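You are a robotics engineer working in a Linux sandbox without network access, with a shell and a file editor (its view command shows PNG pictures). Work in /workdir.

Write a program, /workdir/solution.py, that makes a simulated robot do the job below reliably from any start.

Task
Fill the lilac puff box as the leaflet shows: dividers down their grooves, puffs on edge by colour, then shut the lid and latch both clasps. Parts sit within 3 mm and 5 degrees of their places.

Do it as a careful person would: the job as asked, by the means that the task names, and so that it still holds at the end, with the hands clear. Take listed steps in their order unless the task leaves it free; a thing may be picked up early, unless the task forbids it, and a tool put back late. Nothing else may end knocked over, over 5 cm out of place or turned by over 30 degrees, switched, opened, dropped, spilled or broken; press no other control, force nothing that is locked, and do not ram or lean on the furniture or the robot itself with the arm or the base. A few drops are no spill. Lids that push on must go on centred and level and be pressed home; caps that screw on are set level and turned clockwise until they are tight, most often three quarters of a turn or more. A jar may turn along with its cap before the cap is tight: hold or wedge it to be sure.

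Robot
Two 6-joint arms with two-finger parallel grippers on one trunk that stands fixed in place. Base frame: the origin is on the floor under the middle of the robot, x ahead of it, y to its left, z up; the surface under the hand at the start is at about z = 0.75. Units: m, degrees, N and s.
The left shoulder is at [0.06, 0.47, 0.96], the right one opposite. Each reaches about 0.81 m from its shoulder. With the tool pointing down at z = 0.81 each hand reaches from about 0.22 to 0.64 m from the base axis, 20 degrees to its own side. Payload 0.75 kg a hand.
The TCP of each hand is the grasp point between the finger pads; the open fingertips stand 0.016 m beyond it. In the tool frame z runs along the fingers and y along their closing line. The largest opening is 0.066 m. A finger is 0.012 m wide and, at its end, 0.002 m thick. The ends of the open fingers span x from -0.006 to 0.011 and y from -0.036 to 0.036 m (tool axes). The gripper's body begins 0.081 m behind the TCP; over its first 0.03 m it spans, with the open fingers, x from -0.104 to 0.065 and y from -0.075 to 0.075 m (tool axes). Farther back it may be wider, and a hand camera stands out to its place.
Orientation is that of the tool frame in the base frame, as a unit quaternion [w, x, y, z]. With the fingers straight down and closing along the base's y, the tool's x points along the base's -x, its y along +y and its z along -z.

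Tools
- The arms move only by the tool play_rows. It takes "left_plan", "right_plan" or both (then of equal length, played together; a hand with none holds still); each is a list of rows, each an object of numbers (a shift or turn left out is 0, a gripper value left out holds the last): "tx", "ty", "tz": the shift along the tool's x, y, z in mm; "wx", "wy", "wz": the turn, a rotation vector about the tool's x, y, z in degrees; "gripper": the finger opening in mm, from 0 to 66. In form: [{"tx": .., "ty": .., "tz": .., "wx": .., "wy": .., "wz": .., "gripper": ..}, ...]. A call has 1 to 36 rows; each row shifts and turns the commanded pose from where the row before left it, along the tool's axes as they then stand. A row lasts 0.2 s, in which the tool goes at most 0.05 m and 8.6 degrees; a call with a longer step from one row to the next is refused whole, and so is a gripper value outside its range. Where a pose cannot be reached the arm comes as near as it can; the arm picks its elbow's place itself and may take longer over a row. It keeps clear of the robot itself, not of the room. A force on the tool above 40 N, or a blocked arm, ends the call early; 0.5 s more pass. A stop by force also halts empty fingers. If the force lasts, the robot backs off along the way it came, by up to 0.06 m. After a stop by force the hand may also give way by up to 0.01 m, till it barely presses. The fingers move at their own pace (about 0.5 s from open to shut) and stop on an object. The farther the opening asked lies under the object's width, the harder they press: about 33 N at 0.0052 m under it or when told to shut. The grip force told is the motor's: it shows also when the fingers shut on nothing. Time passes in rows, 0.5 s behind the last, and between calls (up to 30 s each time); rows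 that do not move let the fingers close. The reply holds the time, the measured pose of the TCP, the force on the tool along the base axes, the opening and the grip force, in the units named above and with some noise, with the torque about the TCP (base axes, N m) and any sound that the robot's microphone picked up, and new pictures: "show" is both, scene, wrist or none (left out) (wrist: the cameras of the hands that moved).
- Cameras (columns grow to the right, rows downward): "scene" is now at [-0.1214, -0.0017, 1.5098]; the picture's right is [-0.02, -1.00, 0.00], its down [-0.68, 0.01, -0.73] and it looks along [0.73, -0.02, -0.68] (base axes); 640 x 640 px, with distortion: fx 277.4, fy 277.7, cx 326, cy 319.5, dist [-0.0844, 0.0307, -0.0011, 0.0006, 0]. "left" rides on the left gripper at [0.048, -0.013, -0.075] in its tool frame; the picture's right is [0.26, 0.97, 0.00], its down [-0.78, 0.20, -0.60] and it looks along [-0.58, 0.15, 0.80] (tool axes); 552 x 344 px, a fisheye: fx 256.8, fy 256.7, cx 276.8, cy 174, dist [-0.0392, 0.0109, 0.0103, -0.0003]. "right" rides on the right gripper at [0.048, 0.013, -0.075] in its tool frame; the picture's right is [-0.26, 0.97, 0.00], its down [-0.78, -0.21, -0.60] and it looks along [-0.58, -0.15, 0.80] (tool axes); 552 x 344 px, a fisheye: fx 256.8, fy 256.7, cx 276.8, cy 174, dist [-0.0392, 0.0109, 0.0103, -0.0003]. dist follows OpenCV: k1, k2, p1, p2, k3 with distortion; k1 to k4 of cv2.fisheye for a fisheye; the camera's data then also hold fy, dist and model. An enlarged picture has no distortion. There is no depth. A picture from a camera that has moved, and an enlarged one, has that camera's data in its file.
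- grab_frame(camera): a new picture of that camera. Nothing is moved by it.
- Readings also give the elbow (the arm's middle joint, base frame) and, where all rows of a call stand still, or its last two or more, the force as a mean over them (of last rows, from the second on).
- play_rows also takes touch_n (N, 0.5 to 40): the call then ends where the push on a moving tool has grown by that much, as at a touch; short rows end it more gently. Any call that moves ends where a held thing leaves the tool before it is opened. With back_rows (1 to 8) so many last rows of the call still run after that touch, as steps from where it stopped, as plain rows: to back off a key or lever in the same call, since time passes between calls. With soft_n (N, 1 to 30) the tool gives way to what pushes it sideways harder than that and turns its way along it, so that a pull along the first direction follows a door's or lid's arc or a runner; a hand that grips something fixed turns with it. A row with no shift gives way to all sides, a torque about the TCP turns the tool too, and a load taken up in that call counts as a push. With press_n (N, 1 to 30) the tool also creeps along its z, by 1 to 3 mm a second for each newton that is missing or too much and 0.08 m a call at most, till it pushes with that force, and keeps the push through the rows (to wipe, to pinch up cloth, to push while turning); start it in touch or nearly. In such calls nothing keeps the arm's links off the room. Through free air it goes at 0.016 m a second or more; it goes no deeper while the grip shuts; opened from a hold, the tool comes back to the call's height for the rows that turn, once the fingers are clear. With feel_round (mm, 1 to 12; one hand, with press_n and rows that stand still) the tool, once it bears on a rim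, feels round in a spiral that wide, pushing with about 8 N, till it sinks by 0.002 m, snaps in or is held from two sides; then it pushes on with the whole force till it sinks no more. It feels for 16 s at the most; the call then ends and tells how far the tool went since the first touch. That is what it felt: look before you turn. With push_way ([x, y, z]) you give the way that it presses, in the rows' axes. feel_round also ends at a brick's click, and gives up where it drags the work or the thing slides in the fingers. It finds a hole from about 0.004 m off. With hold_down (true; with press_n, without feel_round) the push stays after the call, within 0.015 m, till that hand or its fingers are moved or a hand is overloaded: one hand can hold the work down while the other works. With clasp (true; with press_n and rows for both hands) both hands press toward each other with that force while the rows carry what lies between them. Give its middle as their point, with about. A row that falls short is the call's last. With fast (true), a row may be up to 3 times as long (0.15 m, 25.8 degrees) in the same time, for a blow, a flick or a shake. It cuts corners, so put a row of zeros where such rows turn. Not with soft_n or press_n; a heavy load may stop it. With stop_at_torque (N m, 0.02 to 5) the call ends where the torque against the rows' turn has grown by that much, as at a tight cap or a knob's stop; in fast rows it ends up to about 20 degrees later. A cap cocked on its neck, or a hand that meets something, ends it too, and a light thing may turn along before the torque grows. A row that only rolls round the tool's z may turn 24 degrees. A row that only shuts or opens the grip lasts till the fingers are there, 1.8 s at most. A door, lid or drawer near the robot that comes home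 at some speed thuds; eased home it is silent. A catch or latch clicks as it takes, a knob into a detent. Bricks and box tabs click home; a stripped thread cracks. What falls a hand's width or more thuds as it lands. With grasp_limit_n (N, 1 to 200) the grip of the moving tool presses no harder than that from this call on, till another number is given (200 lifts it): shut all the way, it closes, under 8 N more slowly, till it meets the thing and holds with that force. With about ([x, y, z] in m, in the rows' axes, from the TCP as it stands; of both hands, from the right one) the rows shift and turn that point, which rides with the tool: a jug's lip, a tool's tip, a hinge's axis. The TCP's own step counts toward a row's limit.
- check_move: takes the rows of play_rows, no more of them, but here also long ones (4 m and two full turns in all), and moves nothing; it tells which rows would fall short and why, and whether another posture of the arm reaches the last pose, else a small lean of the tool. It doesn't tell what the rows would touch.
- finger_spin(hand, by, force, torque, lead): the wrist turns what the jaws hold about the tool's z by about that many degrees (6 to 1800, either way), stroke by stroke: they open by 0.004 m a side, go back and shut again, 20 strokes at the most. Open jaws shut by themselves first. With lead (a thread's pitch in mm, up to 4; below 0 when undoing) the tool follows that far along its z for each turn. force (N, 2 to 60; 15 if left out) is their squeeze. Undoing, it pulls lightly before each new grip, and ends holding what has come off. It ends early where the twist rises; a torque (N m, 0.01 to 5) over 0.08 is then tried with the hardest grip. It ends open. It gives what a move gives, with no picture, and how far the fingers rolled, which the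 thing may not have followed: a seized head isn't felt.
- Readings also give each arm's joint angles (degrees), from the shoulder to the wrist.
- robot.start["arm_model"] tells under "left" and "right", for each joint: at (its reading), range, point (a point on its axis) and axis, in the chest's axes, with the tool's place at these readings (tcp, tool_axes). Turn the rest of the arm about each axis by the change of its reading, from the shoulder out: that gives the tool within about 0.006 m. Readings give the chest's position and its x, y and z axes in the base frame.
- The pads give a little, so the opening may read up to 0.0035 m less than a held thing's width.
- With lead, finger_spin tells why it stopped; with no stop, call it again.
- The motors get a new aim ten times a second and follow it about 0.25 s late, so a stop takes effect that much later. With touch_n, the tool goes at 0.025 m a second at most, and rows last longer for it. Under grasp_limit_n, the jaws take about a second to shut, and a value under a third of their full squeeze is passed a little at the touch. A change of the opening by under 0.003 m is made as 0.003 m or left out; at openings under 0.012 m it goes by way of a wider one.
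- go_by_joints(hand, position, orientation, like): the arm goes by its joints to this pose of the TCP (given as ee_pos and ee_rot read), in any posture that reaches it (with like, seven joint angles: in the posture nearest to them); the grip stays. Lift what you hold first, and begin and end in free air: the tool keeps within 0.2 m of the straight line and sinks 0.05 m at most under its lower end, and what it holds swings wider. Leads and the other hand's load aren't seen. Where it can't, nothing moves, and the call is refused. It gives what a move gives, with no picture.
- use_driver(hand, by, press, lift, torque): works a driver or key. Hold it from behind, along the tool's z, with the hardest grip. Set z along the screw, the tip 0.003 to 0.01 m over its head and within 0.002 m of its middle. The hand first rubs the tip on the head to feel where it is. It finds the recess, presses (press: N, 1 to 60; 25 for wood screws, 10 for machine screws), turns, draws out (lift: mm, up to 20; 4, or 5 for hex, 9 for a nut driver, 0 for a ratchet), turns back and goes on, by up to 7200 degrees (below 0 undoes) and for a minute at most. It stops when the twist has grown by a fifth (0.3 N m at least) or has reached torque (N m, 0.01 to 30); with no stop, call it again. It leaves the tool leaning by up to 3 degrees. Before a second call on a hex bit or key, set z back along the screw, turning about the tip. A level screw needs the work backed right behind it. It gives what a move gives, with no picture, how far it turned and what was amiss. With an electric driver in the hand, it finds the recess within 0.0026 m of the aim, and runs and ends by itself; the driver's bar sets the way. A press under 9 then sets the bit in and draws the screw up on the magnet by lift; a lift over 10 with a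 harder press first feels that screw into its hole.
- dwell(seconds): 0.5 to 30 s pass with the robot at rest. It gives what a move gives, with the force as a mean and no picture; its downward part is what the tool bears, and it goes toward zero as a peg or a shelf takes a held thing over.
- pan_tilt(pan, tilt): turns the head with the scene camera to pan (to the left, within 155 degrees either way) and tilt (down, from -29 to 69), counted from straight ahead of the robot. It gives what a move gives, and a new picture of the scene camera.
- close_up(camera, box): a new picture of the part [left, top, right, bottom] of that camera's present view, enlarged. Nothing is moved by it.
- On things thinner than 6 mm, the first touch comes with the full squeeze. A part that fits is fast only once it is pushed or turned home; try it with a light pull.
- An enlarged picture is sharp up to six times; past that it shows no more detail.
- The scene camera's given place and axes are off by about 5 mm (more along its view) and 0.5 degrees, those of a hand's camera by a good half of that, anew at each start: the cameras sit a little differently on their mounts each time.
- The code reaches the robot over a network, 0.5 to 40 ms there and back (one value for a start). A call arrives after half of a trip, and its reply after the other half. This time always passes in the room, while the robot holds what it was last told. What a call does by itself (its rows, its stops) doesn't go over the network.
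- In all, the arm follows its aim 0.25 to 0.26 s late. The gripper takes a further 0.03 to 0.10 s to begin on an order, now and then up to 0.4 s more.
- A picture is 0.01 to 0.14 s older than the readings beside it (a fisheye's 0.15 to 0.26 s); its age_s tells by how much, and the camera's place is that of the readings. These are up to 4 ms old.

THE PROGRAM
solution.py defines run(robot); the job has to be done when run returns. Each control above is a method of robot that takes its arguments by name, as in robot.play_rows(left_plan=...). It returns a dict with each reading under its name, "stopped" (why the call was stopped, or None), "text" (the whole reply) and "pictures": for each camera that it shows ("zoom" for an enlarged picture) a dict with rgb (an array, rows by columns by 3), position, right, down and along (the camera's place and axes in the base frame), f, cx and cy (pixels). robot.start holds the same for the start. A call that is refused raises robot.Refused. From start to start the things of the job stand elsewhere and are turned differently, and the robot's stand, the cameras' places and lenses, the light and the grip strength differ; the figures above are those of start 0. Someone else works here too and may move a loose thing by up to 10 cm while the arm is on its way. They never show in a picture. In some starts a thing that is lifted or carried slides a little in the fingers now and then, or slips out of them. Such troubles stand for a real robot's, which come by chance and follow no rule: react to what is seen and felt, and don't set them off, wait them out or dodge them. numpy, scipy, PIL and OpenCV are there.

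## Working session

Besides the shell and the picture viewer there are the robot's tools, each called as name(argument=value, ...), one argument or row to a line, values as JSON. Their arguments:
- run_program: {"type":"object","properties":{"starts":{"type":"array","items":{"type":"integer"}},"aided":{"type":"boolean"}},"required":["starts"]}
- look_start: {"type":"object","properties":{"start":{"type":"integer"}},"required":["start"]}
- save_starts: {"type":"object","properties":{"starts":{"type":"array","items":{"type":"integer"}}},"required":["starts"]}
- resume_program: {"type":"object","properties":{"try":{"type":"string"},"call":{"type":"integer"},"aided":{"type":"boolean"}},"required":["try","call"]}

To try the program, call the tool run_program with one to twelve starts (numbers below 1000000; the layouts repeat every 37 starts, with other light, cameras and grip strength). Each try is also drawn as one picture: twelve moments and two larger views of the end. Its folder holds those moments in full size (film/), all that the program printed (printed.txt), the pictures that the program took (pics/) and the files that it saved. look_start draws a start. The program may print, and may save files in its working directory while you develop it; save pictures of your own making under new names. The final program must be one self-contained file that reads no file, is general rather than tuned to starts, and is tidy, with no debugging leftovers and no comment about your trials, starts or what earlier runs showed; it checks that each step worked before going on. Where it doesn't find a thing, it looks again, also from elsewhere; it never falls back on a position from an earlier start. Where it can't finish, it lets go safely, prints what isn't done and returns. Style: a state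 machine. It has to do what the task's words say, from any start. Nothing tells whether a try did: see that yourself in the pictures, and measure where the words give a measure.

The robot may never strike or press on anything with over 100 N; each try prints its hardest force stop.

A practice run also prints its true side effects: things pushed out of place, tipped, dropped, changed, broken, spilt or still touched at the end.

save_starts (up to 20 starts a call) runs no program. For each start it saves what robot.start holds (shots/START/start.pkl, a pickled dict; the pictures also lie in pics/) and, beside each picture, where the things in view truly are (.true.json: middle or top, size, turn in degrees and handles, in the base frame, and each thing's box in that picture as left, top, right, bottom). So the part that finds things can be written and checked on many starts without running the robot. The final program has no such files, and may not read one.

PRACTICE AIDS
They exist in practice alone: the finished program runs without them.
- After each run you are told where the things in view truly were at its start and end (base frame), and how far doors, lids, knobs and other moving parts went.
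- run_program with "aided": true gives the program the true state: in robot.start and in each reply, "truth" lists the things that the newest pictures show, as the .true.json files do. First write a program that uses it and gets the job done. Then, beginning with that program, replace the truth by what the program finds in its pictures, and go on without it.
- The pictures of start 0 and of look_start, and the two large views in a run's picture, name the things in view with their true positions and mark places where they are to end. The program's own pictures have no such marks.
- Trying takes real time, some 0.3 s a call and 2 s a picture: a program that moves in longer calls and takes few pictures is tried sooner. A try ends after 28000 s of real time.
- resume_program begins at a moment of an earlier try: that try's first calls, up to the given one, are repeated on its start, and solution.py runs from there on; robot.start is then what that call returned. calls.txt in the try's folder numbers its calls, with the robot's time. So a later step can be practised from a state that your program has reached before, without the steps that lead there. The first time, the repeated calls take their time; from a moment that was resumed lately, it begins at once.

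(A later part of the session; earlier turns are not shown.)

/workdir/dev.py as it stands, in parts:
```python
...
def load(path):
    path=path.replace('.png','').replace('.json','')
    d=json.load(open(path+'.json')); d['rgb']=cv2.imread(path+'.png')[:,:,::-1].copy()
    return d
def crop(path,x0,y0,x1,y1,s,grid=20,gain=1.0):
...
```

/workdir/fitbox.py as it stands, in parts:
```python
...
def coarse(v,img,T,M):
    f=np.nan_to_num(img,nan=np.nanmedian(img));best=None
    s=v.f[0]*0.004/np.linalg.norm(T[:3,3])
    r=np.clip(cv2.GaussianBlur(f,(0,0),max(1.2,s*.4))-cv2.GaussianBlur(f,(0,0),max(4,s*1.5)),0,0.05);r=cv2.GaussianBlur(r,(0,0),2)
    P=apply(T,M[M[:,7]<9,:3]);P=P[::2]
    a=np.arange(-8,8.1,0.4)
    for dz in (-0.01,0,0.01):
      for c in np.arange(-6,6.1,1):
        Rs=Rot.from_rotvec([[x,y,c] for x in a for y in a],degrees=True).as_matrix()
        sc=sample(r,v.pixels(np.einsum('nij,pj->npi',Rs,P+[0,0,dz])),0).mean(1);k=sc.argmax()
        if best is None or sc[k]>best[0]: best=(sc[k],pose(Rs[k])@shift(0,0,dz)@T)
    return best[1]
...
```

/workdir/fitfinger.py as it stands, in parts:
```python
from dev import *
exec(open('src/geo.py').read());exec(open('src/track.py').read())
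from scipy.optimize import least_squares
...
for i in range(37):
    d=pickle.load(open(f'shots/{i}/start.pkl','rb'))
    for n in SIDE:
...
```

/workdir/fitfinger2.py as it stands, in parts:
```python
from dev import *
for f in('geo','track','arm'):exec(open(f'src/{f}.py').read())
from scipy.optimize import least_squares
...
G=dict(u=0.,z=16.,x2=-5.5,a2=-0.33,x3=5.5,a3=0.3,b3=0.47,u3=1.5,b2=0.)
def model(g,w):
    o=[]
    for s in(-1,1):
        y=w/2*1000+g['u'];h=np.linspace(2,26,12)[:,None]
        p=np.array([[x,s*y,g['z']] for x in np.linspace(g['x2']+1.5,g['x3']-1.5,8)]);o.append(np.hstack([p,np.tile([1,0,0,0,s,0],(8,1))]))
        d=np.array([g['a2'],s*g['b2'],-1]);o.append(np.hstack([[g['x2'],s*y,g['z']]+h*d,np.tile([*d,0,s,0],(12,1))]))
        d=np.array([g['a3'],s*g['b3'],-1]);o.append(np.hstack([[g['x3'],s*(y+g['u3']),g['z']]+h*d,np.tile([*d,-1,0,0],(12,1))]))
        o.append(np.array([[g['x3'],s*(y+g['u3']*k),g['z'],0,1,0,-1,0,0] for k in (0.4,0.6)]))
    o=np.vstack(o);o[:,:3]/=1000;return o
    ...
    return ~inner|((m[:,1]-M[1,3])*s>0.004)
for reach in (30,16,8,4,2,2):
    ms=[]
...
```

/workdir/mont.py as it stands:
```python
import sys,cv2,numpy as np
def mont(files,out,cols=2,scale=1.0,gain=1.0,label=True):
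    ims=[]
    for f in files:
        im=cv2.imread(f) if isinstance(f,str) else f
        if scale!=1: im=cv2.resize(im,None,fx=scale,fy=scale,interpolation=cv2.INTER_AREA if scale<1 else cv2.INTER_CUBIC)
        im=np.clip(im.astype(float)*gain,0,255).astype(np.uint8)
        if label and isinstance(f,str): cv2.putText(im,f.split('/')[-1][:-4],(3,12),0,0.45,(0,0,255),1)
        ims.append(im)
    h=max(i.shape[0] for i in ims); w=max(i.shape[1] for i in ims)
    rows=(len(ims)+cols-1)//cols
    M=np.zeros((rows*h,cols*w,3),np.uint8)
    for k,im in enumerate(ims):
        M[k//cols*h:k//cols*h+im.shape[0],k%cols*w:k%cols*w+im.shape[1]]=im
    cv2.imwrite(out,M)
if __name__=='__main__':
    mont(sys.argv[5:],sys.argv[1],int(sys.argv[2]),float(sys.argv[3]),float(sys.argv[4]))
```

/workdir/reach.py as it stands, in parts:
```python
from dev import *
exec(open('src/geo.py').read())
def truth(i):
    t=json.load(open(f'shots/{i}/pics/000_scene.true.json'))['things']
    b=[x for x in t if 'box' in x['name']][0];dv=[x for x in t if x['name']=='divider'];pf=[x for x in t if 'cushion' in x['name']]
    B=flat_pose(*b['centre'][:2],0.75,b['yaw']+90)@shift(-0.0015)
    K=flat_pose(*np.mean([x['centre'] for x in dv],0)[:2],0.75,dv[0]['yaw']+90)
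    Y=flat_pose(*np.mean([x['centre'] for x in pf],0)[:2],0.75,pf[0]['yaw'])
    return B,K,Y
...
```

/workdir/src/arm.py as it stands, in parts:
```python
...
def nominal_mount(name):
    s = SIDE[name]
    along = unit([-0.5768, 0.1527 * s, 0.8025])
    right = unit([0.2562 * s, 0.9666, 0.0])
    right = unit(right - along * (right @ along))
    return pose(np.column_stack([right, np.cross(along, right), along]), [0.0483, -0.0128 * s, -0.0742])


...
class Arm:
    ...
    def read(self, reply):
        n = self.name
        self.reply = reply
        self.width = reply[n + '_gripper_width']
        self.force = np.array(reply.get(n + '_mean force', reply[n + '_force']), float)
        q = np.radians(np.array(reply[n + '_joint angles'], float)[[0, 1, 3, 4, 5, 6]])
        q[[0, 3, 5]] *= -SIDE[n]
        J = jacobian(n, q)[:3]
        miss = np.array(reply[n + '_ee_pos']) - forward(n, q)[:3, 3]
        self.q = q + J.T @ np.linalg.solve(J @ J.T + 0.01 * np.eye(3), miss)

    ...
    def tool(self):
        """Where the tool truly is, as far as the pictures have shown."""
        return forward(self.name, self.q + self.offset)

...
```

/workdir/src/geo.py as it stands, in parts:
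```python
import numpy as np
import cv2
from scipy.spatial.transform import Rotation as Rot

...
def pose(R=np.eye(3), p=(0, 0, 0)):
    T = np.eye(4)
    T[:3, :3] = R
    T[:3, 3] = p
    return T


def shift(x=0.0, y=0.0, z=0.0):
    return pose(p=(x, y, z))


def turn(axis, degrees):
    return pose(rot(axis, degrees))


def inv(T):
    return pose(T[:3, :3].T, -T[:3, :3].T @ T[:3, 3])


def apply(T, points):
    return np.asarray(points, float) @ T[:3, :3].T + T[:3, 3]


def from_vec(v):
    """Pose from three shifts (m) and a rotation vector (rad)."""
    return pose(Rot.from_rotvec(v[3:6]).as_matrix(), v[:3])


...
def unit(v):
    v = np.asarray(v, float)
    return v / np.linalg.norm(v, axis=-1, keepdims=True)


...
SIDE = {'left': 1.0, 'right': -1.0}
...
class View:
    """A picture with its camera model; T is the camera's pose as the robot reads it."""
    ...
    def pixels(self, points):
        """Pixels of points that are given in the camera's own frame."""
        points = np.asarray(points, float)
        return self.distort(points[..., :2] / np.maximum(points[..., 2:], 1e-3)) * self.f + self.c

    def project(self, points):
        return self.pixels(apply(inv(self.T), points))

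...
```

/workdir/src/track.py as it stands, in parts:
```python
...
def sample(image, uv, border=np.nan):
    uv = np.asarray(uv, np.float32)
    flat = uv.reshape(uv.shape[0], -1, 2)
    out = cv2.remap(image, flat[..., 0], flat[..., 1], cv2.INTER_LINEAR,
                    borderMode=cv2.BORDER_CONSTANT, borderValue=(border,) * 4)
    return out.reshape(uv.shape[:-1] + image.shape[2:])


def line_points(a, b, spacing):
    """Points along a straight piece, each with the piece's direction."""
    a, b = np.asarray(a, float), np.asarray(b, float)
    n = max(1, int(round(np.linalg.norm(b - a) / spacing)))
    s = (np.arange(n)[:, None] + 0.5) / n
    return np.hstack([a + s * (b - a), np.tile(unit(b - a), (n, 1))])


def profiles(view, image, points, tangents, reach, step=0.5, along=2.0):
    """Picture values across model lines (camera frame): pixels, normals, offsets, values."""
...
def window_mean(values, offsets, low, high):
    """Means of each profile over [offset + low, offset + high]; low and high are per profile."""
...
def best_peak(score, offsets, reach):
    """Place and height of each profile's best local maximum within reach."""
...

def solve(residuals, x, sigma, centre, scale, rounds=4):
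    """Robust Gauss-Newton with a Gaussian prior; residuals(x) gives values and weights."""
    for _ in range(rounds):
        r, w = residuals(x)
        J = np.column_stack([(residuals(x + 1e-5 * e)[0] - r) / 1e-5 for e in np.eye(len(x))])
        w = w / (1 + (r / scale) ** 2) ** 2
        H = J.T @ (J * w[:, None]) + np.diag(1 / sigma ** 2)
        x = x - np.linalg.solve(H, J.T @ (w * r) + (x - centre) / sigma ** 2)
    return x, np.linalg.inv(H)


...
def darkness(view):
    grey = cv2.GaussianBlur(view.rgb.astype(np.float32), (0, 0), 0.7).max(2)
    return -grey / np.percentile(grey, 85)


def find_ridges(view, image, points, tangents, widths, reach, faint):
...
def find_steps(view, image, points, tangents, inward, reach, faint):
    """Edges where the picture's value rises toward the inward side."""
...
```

View /workdir/v/a.png

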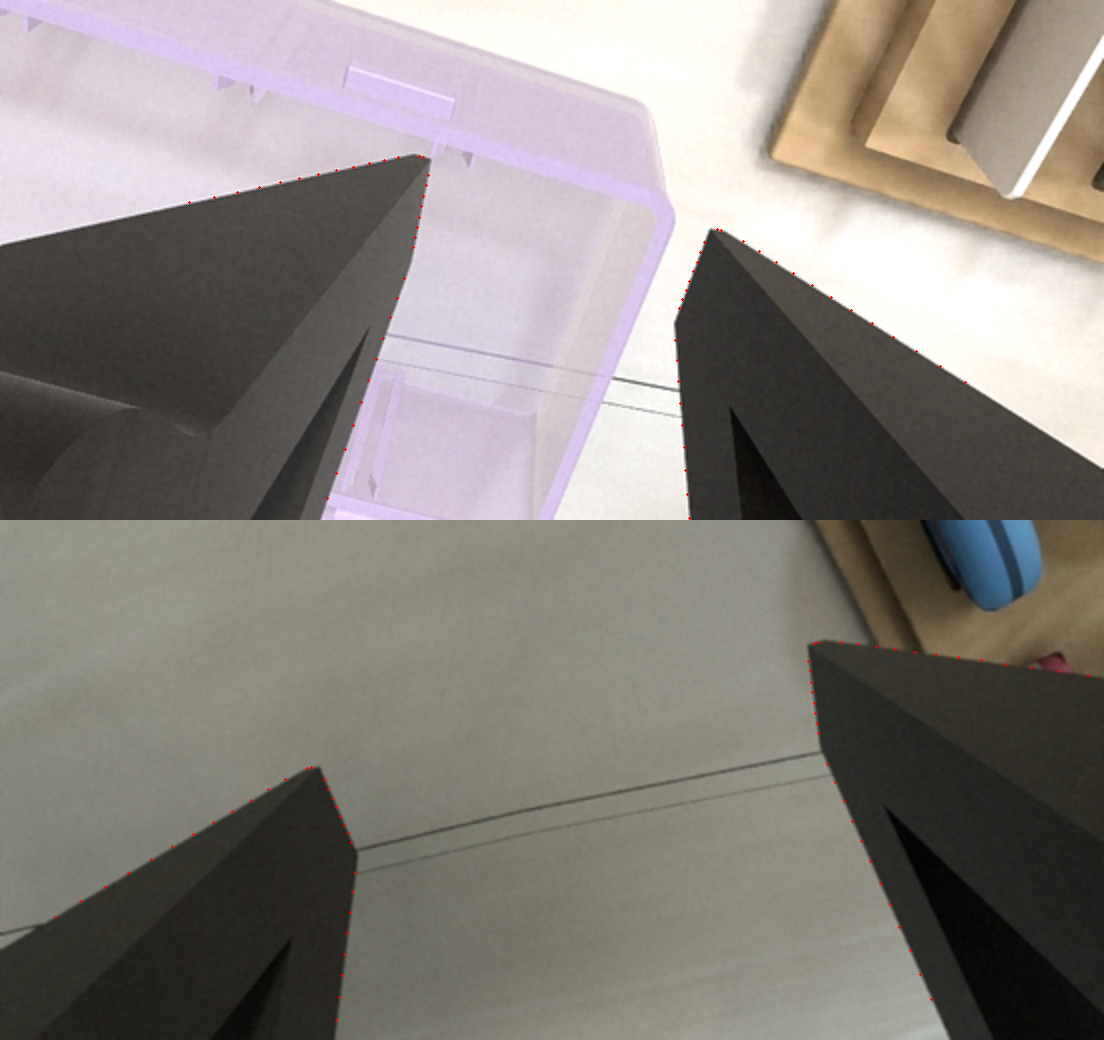

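```bash
cd /workdir && cat > fitfinger3.py <<'E'
from dev import *
for f in('geo','track','arm'):exec(open(f'src/{f}.py').read())
src=open('fitfinger2.py').read();exec(src[src.index('def model'):src.index('V=[')]);exec(src[src.index('def vis'):src.index('for reach')])
G={'u': -0.13, 'z': 16.5, 'x2': -3.44, 'a2': -0.354, 'x3': 6.57, 'a3': 0.189, 'b3': 0.459, 'u3': 1.72, 'b2': 0.097}
sig=np.r_[[0.003]*3,[0.005]*3]
for n in SIDE:
  A=[]
  for i in range(37):
    d=pickle.load(open(f'shots/{i}/start.pkl','rb'));v=View(d['pictures'][n]);img=darkness(v);m=model(G,d[n+'_gripper_width']);x=np.zeros(6)
    for reach in (16,8,4,2):
        M=nominal_mount(n)@from_vec(x);T=inv(M)
        uv,nn,wt,_=find_steps(v,img,apply(T,m[:,:3]),m[:,3:6]@T[:3,:3].T,m[:,6:]@T[:3,:3].T,reach,0.08)
        r=lambda x:(np.sum((v.pixels(apply(inv(nominal_mount(n)@from_vec(x)),m[:,:3]))-uv)*nn,1),wt/0.3**2)
        x,C=solve(r,x,sig,np.zeros(6),max(reach/3,0.5))
    A.append(np.r_[nominal_mount(n)[:3,:3]@x[:3]*1000,np.degrees(nominal_mount(n)[:3,:3]@x[3:]),np.median(abs(r(x)[0]))])
  A=np.array(A);print(n,A.mean(0),A.std(0),A[0])
E
python fitfinger3.py
```

```text
left [-2.3367  0.4546  0.3188 -0.1248  0.0478 -0.0588  0.0677] [1.9285 1.5734 2.6235 0.1115 0.1193 0.1415 0.0123] [-2.608   0.9658  1.6826 -0.0961  0.0768  0.0483  0.0469]
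right [-2.0985  0.3947 -0.3479  0.0318  0.0982  0.0256  0.0692] [2.6761 1.8019 2.9652 0.1538 0.1533 0.1332 0.0146] [-1.463  -1.4476 -1.4342  0.1384 -0.0004  0.0541  0.0607]
```

```bash
cd /workdir
cat > t1.py <<'E'
from dev import *
for f in('geo','track','arm'):exec(open(f'src/{f}.py').read())
from reach import truth
def chroma(v):
    rgb=np.log(cv2.GaussianBlur(v.rgb.astype(np.float32),(0,0),0.6)+3)
    return np.dstack([rgb[...,0]-rgb[...,1],rgb[...,2]-rgb[...,1],rgb.mean(2)])
A={}
names=['blue','purple','yellow','brown','brown','yellow','green','pink','pink','green','purple','blue']
for i in range(37):
    d=pickle.load(open(f'shots/{i}/start.pkl','rb'));v=View(d['pictures']['scene']);c=chroma(v);B,K,Y=truth(i)
    g=np.array([[x,y,0.75] for x in np.arange(0.25,0.6,.01) for y in np.arange(-.5,.5,.01)]);s=sample(c,v.project(g)[None])[0];s=s[np.isfinite(s[:,0])]
    w=np.median(s[s[:,2]>np.median(s[:,2])],0);A.setdefault('white',[]).append(w)
    for k,n in enumerate(names):
        p=v.project(apply(Y,[0.08*(1-k//4),0.078-0.052*(k%4),0.035])).round().astype(int)
        s=(c[p[1]-5:p[1]+6,p[0]-5:p[0]+6]-w).reshape(-1,3);ref={'blue':(-1,.5),'purple':(.3,1),'yellow':(.2,-1),'brown':(1,0.3),'green':(-1,0),'pink':(1,.5)}[n]
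        o=np.argsort(-s[:,:2]@ref)[:15];A.setdefault(n,[]).append(np.median(s[o],0))
    A.setdefault('wood',[]).append(np.median(sample(c,v.project(apply(Y,[[x,y,0.017] for x in (-.115,-.04,.04) for y in (-.052,0,.052)]))[None])[0]-w,0))
    A.setdefault('box',[]).append(np.median(sample(c,v.project(apply(B,[[x,y,0.0] for x in (-.03,0,.03) for y in (-.1,0,.1)]))[None])[0]-w,0))
for n,a in A.items(): print(n,np.percentile(a,50,0).round(2),np.percentile(a,5,0).round(2),np.percentile(a,95,0).round(2))
E
python t1.py; python - <<'E'
import sys;sys.path.insert(0,'/workdir')
from dev import *
from mont import mont
a=crop('/workdir/runs/006_start0/pics/096_zoom.png',0,0,500,330,1.4,gain=1.6,grid=0)
b=crop('/workdir/runs/006_start0/pics/093_zoom.png',200,120,530,450,1.4,gain=1.6,grid=0)
mont([a,b],'/workdir/v/a.png',2)
E
```

```text
white [-0.01 -0.02  4.64] [-0.06 -0.05  4.43] [0.04 0.03 4.78]
blue [-0.5   0.3  -0.64] [-0.58  0.25 -1.25] [-0.41  0.34 -0.28]
purple [ 0.28  0.64 -0.79] [ 0.25  0.59 -1.23] [ 0.37  0.69 -0.44]
yellow [ 0.2  -1.27 -0.89] [ 0.17 -1.54 -1.34] [ 0.26 -1.11 -0.58]
brown [ 0.4  -0.21 -1.29] [ 0.34 -0.36 -1.86] [ 0.51 -0.15 -0.98]
green [-0.6  -0.44 -1.13] [-0.68 -0.58 -1.64] [-0.54 -0.38 -0.86]
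pink [ 0.73  0.23 -0.62] [ 0.68  0.16 -1.3 ] [ 0.85  0.27 -0.33]
wood [ 0.14 -0.27 -0.63] [ 0.12 -0.36 -0.86] [ 0.18 -0.23 -0.46]
box [ 0.04  0.13 -0.05] [ 0.01  0.08 -0.13] [ 0.06  0.16 -0.  ]
```

View /workdir/v/a.png

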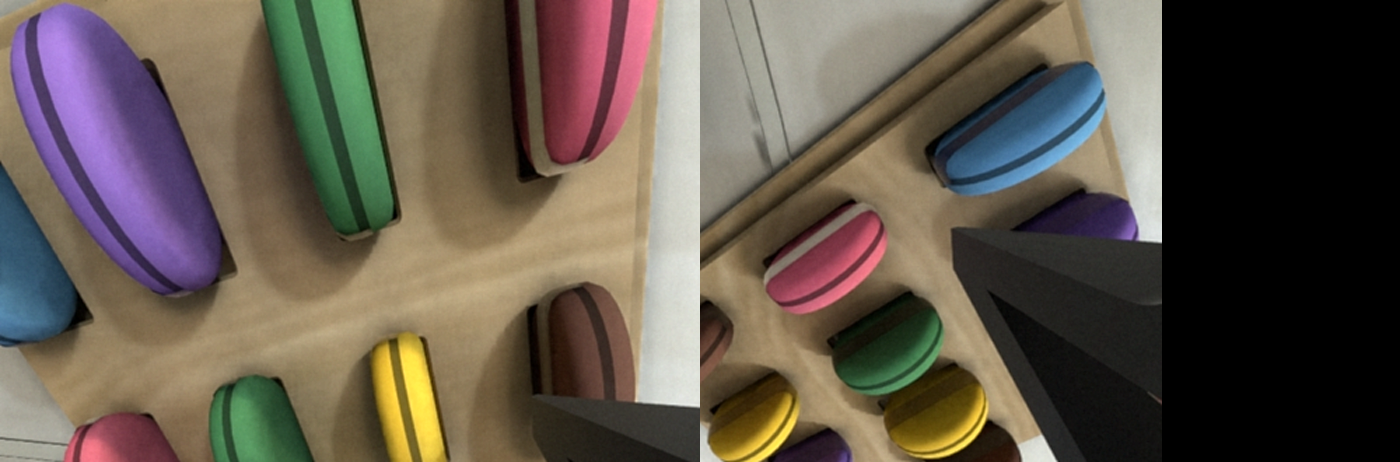

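```bash
cd /workdir && python - <<'E'
s=open('src/geo.py').read()
s=s.replace("import numpy as np\nimport cv2\n","from functools import cached_property\n\nimport cv2\nimport numpy as np\n")
s+='''
    @cached_property
    def smooth(self):
        return cv2.GaussianBlur(self.rgb.astype(np.float32), (0, 0), 0.7)

    @cached_property
    def white(self):
        """The colour of the pale table top."""
        rgb = self.smooth[::4, ::4].reshape(-1, 3) + 1
        top = rgb.max(1)
        pale = rgb[rgb.min(1) > 0.8 * top]
        pale = pale if len(pale) > 100 else rgb
        pale = pale[pale.max(1) >= np.percentile(pale.max(1), 60)]
        blue = pale[:, 2] / pale[:, 1]
        return np.median(pale[blue <= np.percentile(blue, 60)], 0)

    @cached_property
    def grey(self):
        """Brightness, with the table at 1."""
        return (self.smooth / self.white).max(2)

    @cached_property
    def hidden(self):
        """Where the black robot covers the picture."""
        rgb = self.smooth / self.white
        dark = (self.grey < 0.42) & (self.grey - rgb.min(2) < 0.2 * self.grey + 0.03)
        dark = cv2.morphologyEx(dark.astype(np.uint8), cv2.MORPH_OPEN, np.ones((5, 5), np.uint8))
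        return cv2.dilate(dark, np.ones((5, 5), np.uint8)) > 0

    @cached_property
    def tint(self):
        """Logarithms of red and of blue over green, zero on the table and unknown on the robot."""
        logs = np.log(self.smooth / self.white + 0.025)
        tint = (logs[..., [0, 2]] - logs[..., 1:2]).astype(np.float32)
        tint[self.hidden] = np.nan
        return tint

    @cached_property
    def shade(self):
        shade = np.log(self.grey + 0.025).astype(np.float32)
        shade[self.hidden] = np.nan
        return shade

    @cached_property
    def lilac(self):
        return np.ascontiguousarray(self.tint[..., 1])

    @cached_property
    def wood(self):
        return self.tint[..., 0] - self.tint[..., 1]
'''
open('src/geo.py','w').write(s)
s=open('src/track.py').read()
s=s[:s.index('def solve')]+'''def find_ridges(view, image, T, lines, width, reach, faint):
    """Bright lines near model lines: model points, pixels found, normals and weights."""
    points, tangents = apply(T, lines[:, :3]), lines[:, 3:6] @ T[:3, :3].T
    w = np.clip(width * view.f[0] / np.maximum(points[:, 2], 0.02), 1.5, 30)
    side = np.maximum(w / 2, 1.5)
    uv, n, offsets, values = profiles(view, image, points, tangents, np.ceil(reach + w.max() + 3))
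    middle = window_mean(values, offsets, -w / 2, w / 2)
    before = window_mean(values, offsets, -w / 2 - side, -w / 2)
    after = window_mean(values, offsets, w / 2, w / 2 + side)
    score = np.sqrt(np.clip(middle - before, 0, None) * np.clip(middle - after, 0, None))
    return matches(lines, uv, n, offsets, score, reach, faint)


def find_steps(view, image, T, lines, reach, faint):
    """Edges near model lines where the value rises toward the side that columns 6 to 8 name."""
    points, tangents = apply(T, lines[:, :3]), lines[:, 3:6] @ T[:3, :3].T
    uv, n, offsets, values = profiles(view, image, points, tangents, np.ceil(reach + 5))
    inward = view.pixels(points + 1e-4 * lines[:, 6:9] @ T[:3, :3].T) - uv
    w = np.full(len(points), 2.0)
    score = window_mean(values, offsets, 0 * w, w) - window_mean(values, offsets, -w, 0 * w)
    return matches(lines, uv, n, offsets, score * np.sign(np.sum(inward * n, 1))[:, None], reach, faint)


def matches(lines, uv, n, offsets, score, reach, faint):
    """One row for each model point in view: the point, the pixel found, the normal, a weight."""
    place, height = best_peak(score, offsets, reach)
    weight = (height > faint) * np.clip(height / (4 * faint), 0, 1)
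    rows = np.column_stack([lines[:, :3], uv + place[:, None] * n, n, weight])
    return rows[np.isfinite(score[:, len(offsets) // 2])]


def misses(view, T, found):
    return np.sum((view.pixels(apply(T, found[:, :3])) - found[:, 3:5]) * found[:, 5:7], 1)


class Fit:
    """Fits numbers x, known to within sigma, so that a model at place(x) meets its edges in a view."""

    def __init__(self, view, edges, place, sigma, reaches, start=None):
        x = np.zeros(len(sigma)) if start is None else start
        for reach in reaches:
            found = edges(view, place(x), reach)
            for _ in range(3):
                r = misses(view, place(x), found)
                J = np.column_stack([(misses(view, place(x + 1e-6 * e), found) - r) / 1e-6 for e in np.eye(len(x))])
                w = found[:, 7] / (1 + (r / max(reach / 2.5, 0.8)) ** 2) ** 2
                H = J.T @ (J * w[:, None]) + np.diag(1 / sigma ** 2)
                x = x - np.linalg.solve(H, J.T @ (w * r) + x / sigma ** 2)
        self.x, self.T, self.found, self.covariance = x, place(x), found, np.linalg.inv(H)
        self.met = (np.abs(misses(view, self.T, found)) < 1.0) & (found[:, 7] > 0)
        self.count = int(self.met.sum())
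        self.share = self.count / max(len(found), 1)
'''
open('src/track.py','w').write(s)
E
cat > src/things.py <<'E'

# ---------------------------------------------------------------- the things, in their own frames

TABLE = 0.75
GROOVES = [0.088, 0.044, 0.0, -0.044, -0.088]
PUFF_RADIUS = 0.027
PUFF_TINTS = {'brown': (0.40, -0.21), 'purple': (0.28, 0.64), 'pink': (0.73, 0.23),
              'yellow': (0.20, -1.27), 'green': (-0.60, -0.44), 'blue': (-0.50, 0.30)}
HINGE = shift(0.053, 0, 0.0582)


def frame_lines(half_x, half_y, z, gap, spacing):
    """The four straight sides of a level rectangle."""
    sides = [((s * half_x, gap - half_y, z), (s * half_x, half_y - gap, z)) for s in (-1, 1)]
    sides += [((gap - half_x, s * half_y, z), (half_x - gap, s * half_y, z)) for s in (-1, 1)]
    return np.vstack([line_points(a, b, spacing) for a, b in sides])


def moved_lines(T, lines):
    return np.hstack([apply(T, lines[:, :3])] + [lines[:, k:k + 3] @ T[:3, :3].T for k in range(3, lines.shape[1], 3)])


def lid_pose(angle):
    return HINGE @ turn('y', angle) @ inv(HINGE)


def stepped_outline(eye, steps):
    """The outline of a stack of slabs; steps are (half x, half y, z) of their edges."""
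    lines = []
    for axis, s in ((0, -1), (0, 1), (1, -1), (1, 1)):
        step = max(steps, key=lambda e: (e[axis] - s * eye[axis]) / (eye[2] - e[2]))
        a, b, inward = np.array(step, float), np.array(step, float), np.zeros(3)
        a[axis] = b[axis] = s * step[axis]
        b[1 - axis] -= 0.004
        a[1 - axis] = -b[1 - axis]
        inward[axis] = -s
        side = line_points(a, b, 0.006)
        lines.append(np.hstack([side, np.tile(inward, (len(side), 1))]))
    return np.vstack(lines)


def band_lines(eye, centre, count=48):
    """The part of a puff's dark band that faces the eye; the puff's axis is y."""
    a = np.linspace(0, 2 * np.pi, count, endpoint=False)
    out = np.column_stack([np.cos(a), 0 * a, np.sin(a)])
    points = centre + PUFF_RADIUS * out
    lines = np.hstack([points, np.column_stack([-np.sin(a), 0 * a, np.cos(a)])])
    return lines[np.sum(unit(eye - points) * out, 1) > 0.4]


class Box:
    name = 'box'

    def __init__(self):
        self.lid = 180.0
        self.rim = frame_lines(0.0489, 0.13315, 0.0565, 0.007, 0.005)
        self.lid_rim = frame_lines(0.0489, 0.1332, 0.06015, 0.007, 0.007)

    def edges(self, view, T, reach):
        lines = np.vstack([self.rim, moved_lines(lid_pose(self.lid), self.lid_rim)])
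        return find_ridges(view, view.lilac, T, lines, 0.0034, reach, 0.015)


class Rack:
    name = 'rack'
    steps = [(0.07, 0.11, 0.0), (0.07, 0.11, 0.005), (0.058, 0.098, 0.017)]
    slots = [0.076, 0.038, 0.0, -0.038, -0.076]

    def __init__(self):
        self.full = set(range(5))

    def edges(self, view, T, reach):
        found = [find_steps(view, view.wood, T, stepped_outline(inv(T)[:3, 3], self.steps), reach, 0.05)]
        for k in self.full:
            top = line_points((-0.042, self.slots[k], 0.062), (0.042, self.slots[k], 0.062), 0.006)
            found.append(find_ridges(view, view.shade, T, top, 0.002, reach, 0.06))
        return np.vstack(found)


class Tray:
    name = 'tray'
    steps = [(0.125, 0.11, 0.0), (0.125, 0.11, 0.005), (0.115, 0.10, 0.017)]
    slots = [np.array([x, y, 0.035]) for x in (-0.08, 0.0, 0.08) for y in (0.078, 0.026, -0.026, -0.078)]

    def __init__(self):
        self.full = set(range(12))

    def edges(self, view, T, reach):
        eye = inv(T)[:3, 3]
        found = [find_steps(view, view.wood, T, stepped_outline(eye, self.steps), reach, 0.05)]
        if self.full:
            bands = np.vstack([band_lines(eye, self.slots[k], 36) for k in self.full])
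            found.append(find_ridges(view, -view.shade, T, bands[bands[:, 2] > 0.025], 0.003, reach, 0.08))
        return np.vstack(found)
E
cat >> dev.py <<'E'
def draw(v,T,found,gain=1.3,s=1):
    import builtins
    im=np.clip(v.rgb[:,:,::-1]*gain,0,255).astype(np.uint8).copy()
    if s!=1: im=cv2.resize(im,None,fx=s,fy=s,interpolation=cv2.INTER_CUBIC)
    P=v.pixels(found[:,:3]@T[:3,:3].T+T[:3,3])
    ok=(abs(np.sum((P-found[:,3:5])*found[:,5:7],1))<1)&(found[:,7]>0) if found.shape[1]==8 else np.ones(len(P),bool)
    for p,k in zip((P+.5)*s-.5,ok):
        if abs(p).max()<3000: cv2.circle(im,(int(p[0]*16),int(p[1]*16)),14,(0,160,0) if k else (0,0,255),-1,cv2.LINE_AA,4)
    return im
E
cat > fitwood.py <<'E'
from dev import *
for f in('geo','track','things','arm'):exec(open(f'src/{f}.py').read())
from reach import truth
from mont import mont
from scipy.optimize import least_squares
B,K,Y=truth(0);out=[]
def coarse(v,th,T):
    m=np.nan_to_num(np.clip(np.linalg.norm(v.tint,axis=2)/0.25,0,1)-.5);m=cv2.GaussianBlur(m,(0,0),2)
    hx,hy,_=th.steps[0];I=frame_lines(hx-.006,hy-.006,0.004,0,.02)[:,:3];O=frame_lines(hx+.008,hy+.008,0.004,0,.02)[:,:3]
    P=apply(T,np.vstack([I,O]));sg=np.r_[np.ones(len(I)),-np.ones(len(O))];a=np.arange(-7,7.1,.5)
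    Rs=Rot.from_rotvec([[x,y,c] for x in a for y in a for c in range(-6,7)],degrees=True).as_matrix()
    sc=sample(m,v.pixels(np.einsum('nij,pj->npi',Rs,P)),0)@sg
    return pose(Rs[sc.argmax()])@T
for th,W,fs in ((Rack(),K,['runs/003_start0/pics/010_zoom']+['runs/006_start0/pics/%03d_zoom'%i for i in (13,16,18,21)]),(Tray(),Y,['runs/003_start0/pics/011_zoom']+['runs/006_start0/pics/%03d_zoom'%i for i in (88,91,93,96,97)])):
    V=[View(load(f)) for f in fs];Ts=[coarse(v,th,inv(v.T)@W) for v in V]
    sig=np.r_[[.01]*3,[.05]*3];g=np.array([th.steps[0][0],th.steps[0][1],th.steps[1][2],*th.steps[2]]);g0=g.copy()
    st=lambda g:[(g[0],g[1],0),(g[0],g[1],g[2]),tuple(g[3:])]
    Ts=[Fit(v,th.edges,lambda x:T@from_vec(x),sig,(14,9,6)).T for v,T in zip(V,Ts)]
    for reach in (6,4,3,2,2):
        th.steps=st(g);F=[th.edges(v,T,reach) for v,T in zip(V,Ts)]
        def res(x):
            o=[]
            for k,(v,f) in enumerate(zip(V,F)):
                f=f.copy()
                for a,b in zip(st(g),st(x[:6]/1000)):
                    for ax in (0,1):
                        m=(abs(abs(F[k][:,ax])-a[ax])<1e-9)&(abs(F[k][:,2]-a[2])<1e-9);f[m,ax]=np.sign(f[m,ax])*b[ax];f[m,2]=b[2]
                o.append(misses(v,Ts[k]@from_vec(x[6+6*k:][:6]/1000),f)*np.sqrt(f[:,7]))
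            return np.concatenate(o+[(x[:6]-g0*1000)*0.1])
        s=least_squares(res,np.r_[g*1000,np.zeros(6*len(V))],loss='cauchy',f_scale=max(reach/4,.5),max_nfev=10)
        g=s.x[:6]/1000;Ts=[T@from_vec(s.x[6+6*k:][:6]/1000) for k,T in enumerate(Ts)]
        print(th.name,reach,(g*1000).round(2),np.median(abs(s.fun[s.fun!=0])).round(2))
    th.steps=st(g)
    for f,v,T in zip(fs,V,Ts):
        C=W@inv(T);print(f[-8:],((C[:3,3]-v.T[:3,3])*1000).round(1),Rot.from_matrix(C[:3,:3]@v.T[:3,:3].T).as_rotvec(degrees=True).round(2))
    out+=[draw(V[k],Ts[k],th.edges(V[k],Ts[k],2)) for k in (1,2,4)]
    pickle.dump((fs,Ts),open(f'v/{th.name}fit.pkl','wb'))
mont(out,'v/a.png',3,0.8)
E
python fitwood.py
```

```text
rack 6 [ 69.74 109.36   7.35  60.96  95.84  17.52] 0.11
rack 4 [ 69.53 109.26   7.99  61.24  95.78  17.62] 0.1
rack 3 [ 69.51 109.26   8.04  59.67  98.    19.01] 0.09
rack 2 [ 69.5  109.27   8.07  59.63  98.    19.01] 0.09
rack 2 [ 69.5  109.27   8.07  59.62  98.    19.  ] 0.09
010_zoom [-9.5  0.1  2.6] [-0.15 -0.22 -0.18]
013_zoom [ 1.1 -0.   0.3] [-1.14  0.97  2.76]
016_zoom [0.7 0.3 0.7] [-1.1   1.42  3.08]
018_zoom [-2.5 -0.1 -1.1] [-1.27  0.34  3.04]
021_zoom [ 0.7  0.3 -0. ] [-1.01  0.67  3.11]
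tray 6 [122.08 108.49  10.38 116.49  95.08  20.15] 0.28
tray 4 [121.69 109.     8.84 119.57  95.61  17.95] 0.13
tray 3 [121.58 109.18   8.27 119.84 104.53  17.97] 0.1
tray 2 [121.58 109.1    8.66 119.8  103.97  17.95] 0.1
tray 2 [121.55 109.12   8.64 119.61 102.57  18.38] 0.1
011_zoom [-6.7 -4.7  4.3] [0.06 0.09 0.11]
088_zoom [ 0.1 -1.5  3.2] [-0.7   0.36 -0.41]
091_zoom [ 0.3 -2.8  2.2] [-0.18  0.28 -0.38]
093_zoom [ 0.7 -1.4  0.9] [ 0.19  0.18 -0.72]
096_zoom [11.2  2.5  0.2] [-1.86  5.3   1.61]
097_zoom [-128.9  -16.3   28.4] [ -6.26 -11.9   12.13]
```

View /workdir/v/a.png

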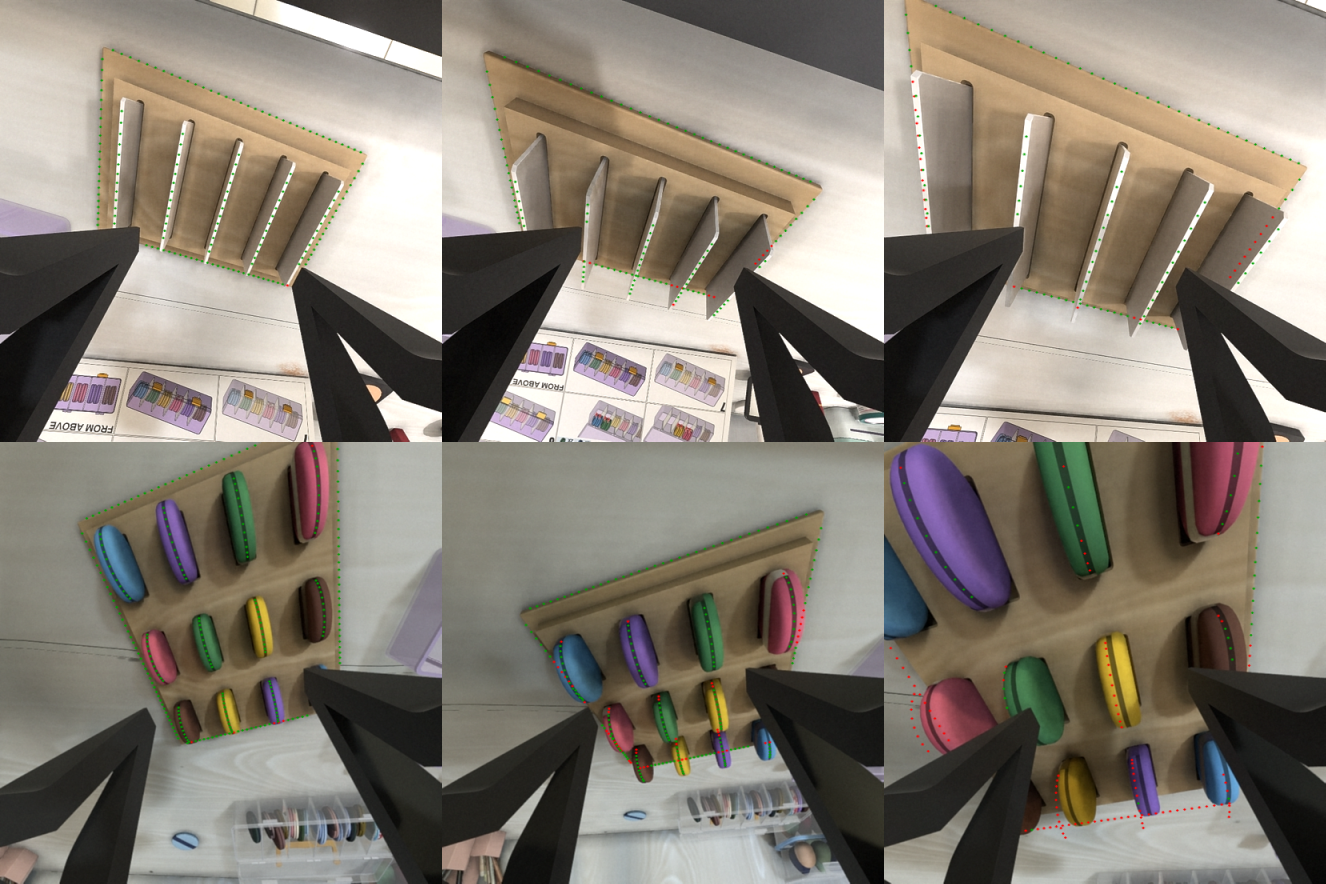

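```bash
cd /workdir && python - <<'E'
s=open('src/things.py').read()
s=s.replace("[(0.07, 0.11, 0.0), (0.07, 0.11, 0.005), (0.058, 0.098, 0.017)]","[(0.0695, 0.1093, 0.0), (0.0695, 0.1093, 0.008), (0.0595, 0.098, 0.02)]")
s=s.replace("[(0.125, 0.11, 0.0), (0.125, 0.11, 0.005), (0.115, 0.10, 0.017)]","[(0.1215, 0.1092, 0.0), (0.1215, 0.1092, 0.008), (0.1115, 0.099, 0.02)]")
s=s.replace('''class Box:''','''PUFF_SHAPE = [0.017, 0.010, 0.008]


def puff_outline(eye, count=56):
    """Points, directions and inward normals of a puff's outline as the eye sees it."""
    flat, round_, half = PUFF_SHAPE
    sight = unit(-eye)
    u = unit(np.cross(sight, [1e-3, 1, 0]))
    a = np.linspace(0, 2 * np.pi, 720, endpoint=False)[:, None]
    across = np.cos(a) * u + np.sin(a) * np.cross(sight, u)
    n = across
    for _ in range(4):
        stretched = n * [round_, half, round_]
        points = flat * unit(n * [1, 0, 1] + 1e-9) + unit(stretched) * [round_, half, round_]
        size = np.sum(points * across, 1) / (np.linalg.norm(eye) + points @ sight)
        n = unit(across - size[:, None] * sight)
    seen = (points - eye) / ((points - eye) @ sight)[:, None]
    run = np.r_[0, np.cumsum(np.linalg.norm(np.diff(seen, axis=0), axis=1))]
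    at = np.linspace(0, run[-1], count, endpoint=False)
    points, n = (np.column_stack([np.interp(at, run, c) for c in v.T]) for v in (points, n))
    return np.hstack([points, unit(np.cross(n, points - eye)), -n])


class Puff:
    def __init__(self, colour):
        self.colour, self.name = colour, colour + ' puff'

    def likeness(self, view):
        return -np.minimum(np.linalg.norm(view.tint - np.float32(PUFF_TINTS[self.colour]), axis=2), 0.8)

    def edges(self, view, T, reach):
        eye = inv(T)[:3, 3]
        outline = find_steps(view, self.likeness(view), T, puff_outline(eye), reach, 0.04)
        band = find_ridges(view, -view.shade, T, band_lines(eye, np.zeros(3), 72), 0.003, reach, 0.08)
        return np.vstack([outline, band])


class Box:''')
open('src/things.py','w').write(s)
E
cat > fitpuff.py <<'E'
from dev import *
for f in('geo','track','things','arm'):exec(open(f'src/{f}.py').read())
from reach import truth
from mont import mont
from scipy.optimize import minimize
B,K,Y=truth(0);fs,Ts=pickle.load(open('v/trayfit.pkl','rb'));V=[View(load(f)) for f in fs];tr=Tray()
for k in (4,5):
    T0=inv(V[k].T)@Y
    F=Fit(V[k],tr.edges,lambda x:from_vec(x)@T0,np.r_[[.003]*3,[.01]*3],(14,9,5,3,2));Ts[k]=F.T;print(F.share,F.x*1000)
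names='pink green purple blue brown yellow green pink blue purple yellow brown'.split()
use=[(1,k) for k in range(8)]+[(2,k) for k in range(4)]+[(3,3),(3,7),(3,6)]+[(4,k) for k in (2,5,6,7)]+[(5,k) for k in range(8)]
def cost(p,show=False):
    PUFF_SHAPE[:]=np.array(p[:3])/1000;R=[]
    for i,k in use:
        T=Ts[i]@shift(*tr.slots[k]);L=puff_outline(inv(T)[:3,3]);L=L[L[:,2]>-0.008];
        f=find_steps(V[i],Puff(names[k]).likeness(V[i]),T,L,5,0.08)
        if len(f)==0: continue
        sg=np.sign(np.sum((V[i].pixels(T[None,:3,3])-f[:,3:5])*f[:,5:7],1));r=misses(V[i],T,f)*sg*T[2,3]/V[i].f[0]*1000
        R.append(np.c_[f[:,:3]*1000,r][f[:,7]>0.5])
    return np.vstack(R)
for p in ([17,10,8],[19,8,8],[21,6,8],[14,13,8]):
    R=cost(p);print(p)
    for a in range(-8,8,2):
        m=(R[:,1]>=a-.01)&(R[:,1]<a+2.01);print('  y',a,m.sum(),np.percentile(R[m,3],[25,50,75]).round(2),end='')
    print()
PUFF_SHAPE[:]=[.019,.008,.008]
o=[]
for i in (3,4,5):
    o.append(draw(V[i],Ts[i],np.vstack([moved_lines(shift(*tr.slots[k]),puff_outline(inv(Ts[i]@shift(*tr.slots[k]))[:3,3])) for k in range(12)]),1.6))
mont(o[1:],'v/a.png',2,1.2)
E
python fitpuff.py
```

```text
0.625 [  1.352   -2.5967   1.3408 -25.0439  12.254    3.7534]
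0.0 [0. 0. 0. 0. 0. 0.]
[17, 10, 8]
  y -8 163 [0.92 1.3  1.52]  y -6 70 [0.82 1.33 1.93]  y -4 39 [-0.38  0.33  0.89]  y -2 32 [-0.88 -0.42 -0.09]  y 0 26 [-0.6  -0.22  0.26]  y 2 30 [0.09 0.59 1.03]  y 4 67 [1.16 1.72 2.25]  y 6 176 [0.63 1.22 1.84]
[19, 8, 8]
  y -8 176 [0.6  0.85 1.11]  y -6 63 [0.27 0.79 1.4 ]  y -4 37 [-0.46 -0.05  0.58]  y -2 29 [-0.84 -0.47 -0.1 ]  y 0 25 [-0.61 -0.21  0.22]  y 2 21 [-0.12  0.05  0.53]  y 4 62 [0.68 1.09 1.56]  y 6 189 [0.36 0.98 1.44]
[21, 6, 8]
  y -8 206 [0.17 0.34 0.62]  y -6 41 [-0.06  0.25  0.95]  y -4 32 [-0.59 -0.27  0.32]  y -2 26 [-0.95 -0.53 -0.1 ]  y 0 23 [-0.65 -0.31  0.14]  y 2 15 [-0.5  -0.24  0.1 ]  y 4 47 [0.04 0.49 0.76]  y 6 214 [0.04 0.46 1.04]
[14, 13, 8]
  y -8 133 [1.32 1.65 2.01]  y -6 78 [1.54 1.96 2.4 ]  y -4 57 [-0.08  0.87  1.6 ]  y -2 34 [-0.82 -0.34 -0.01]  y 0 27 [-0.58 -0.09  0.13]  y 2 42 [0.39 1.07 1.53]  y 4 59 [1.82 2.39 2.84]  y 6 148 [0.98 1.33 2.17]
```

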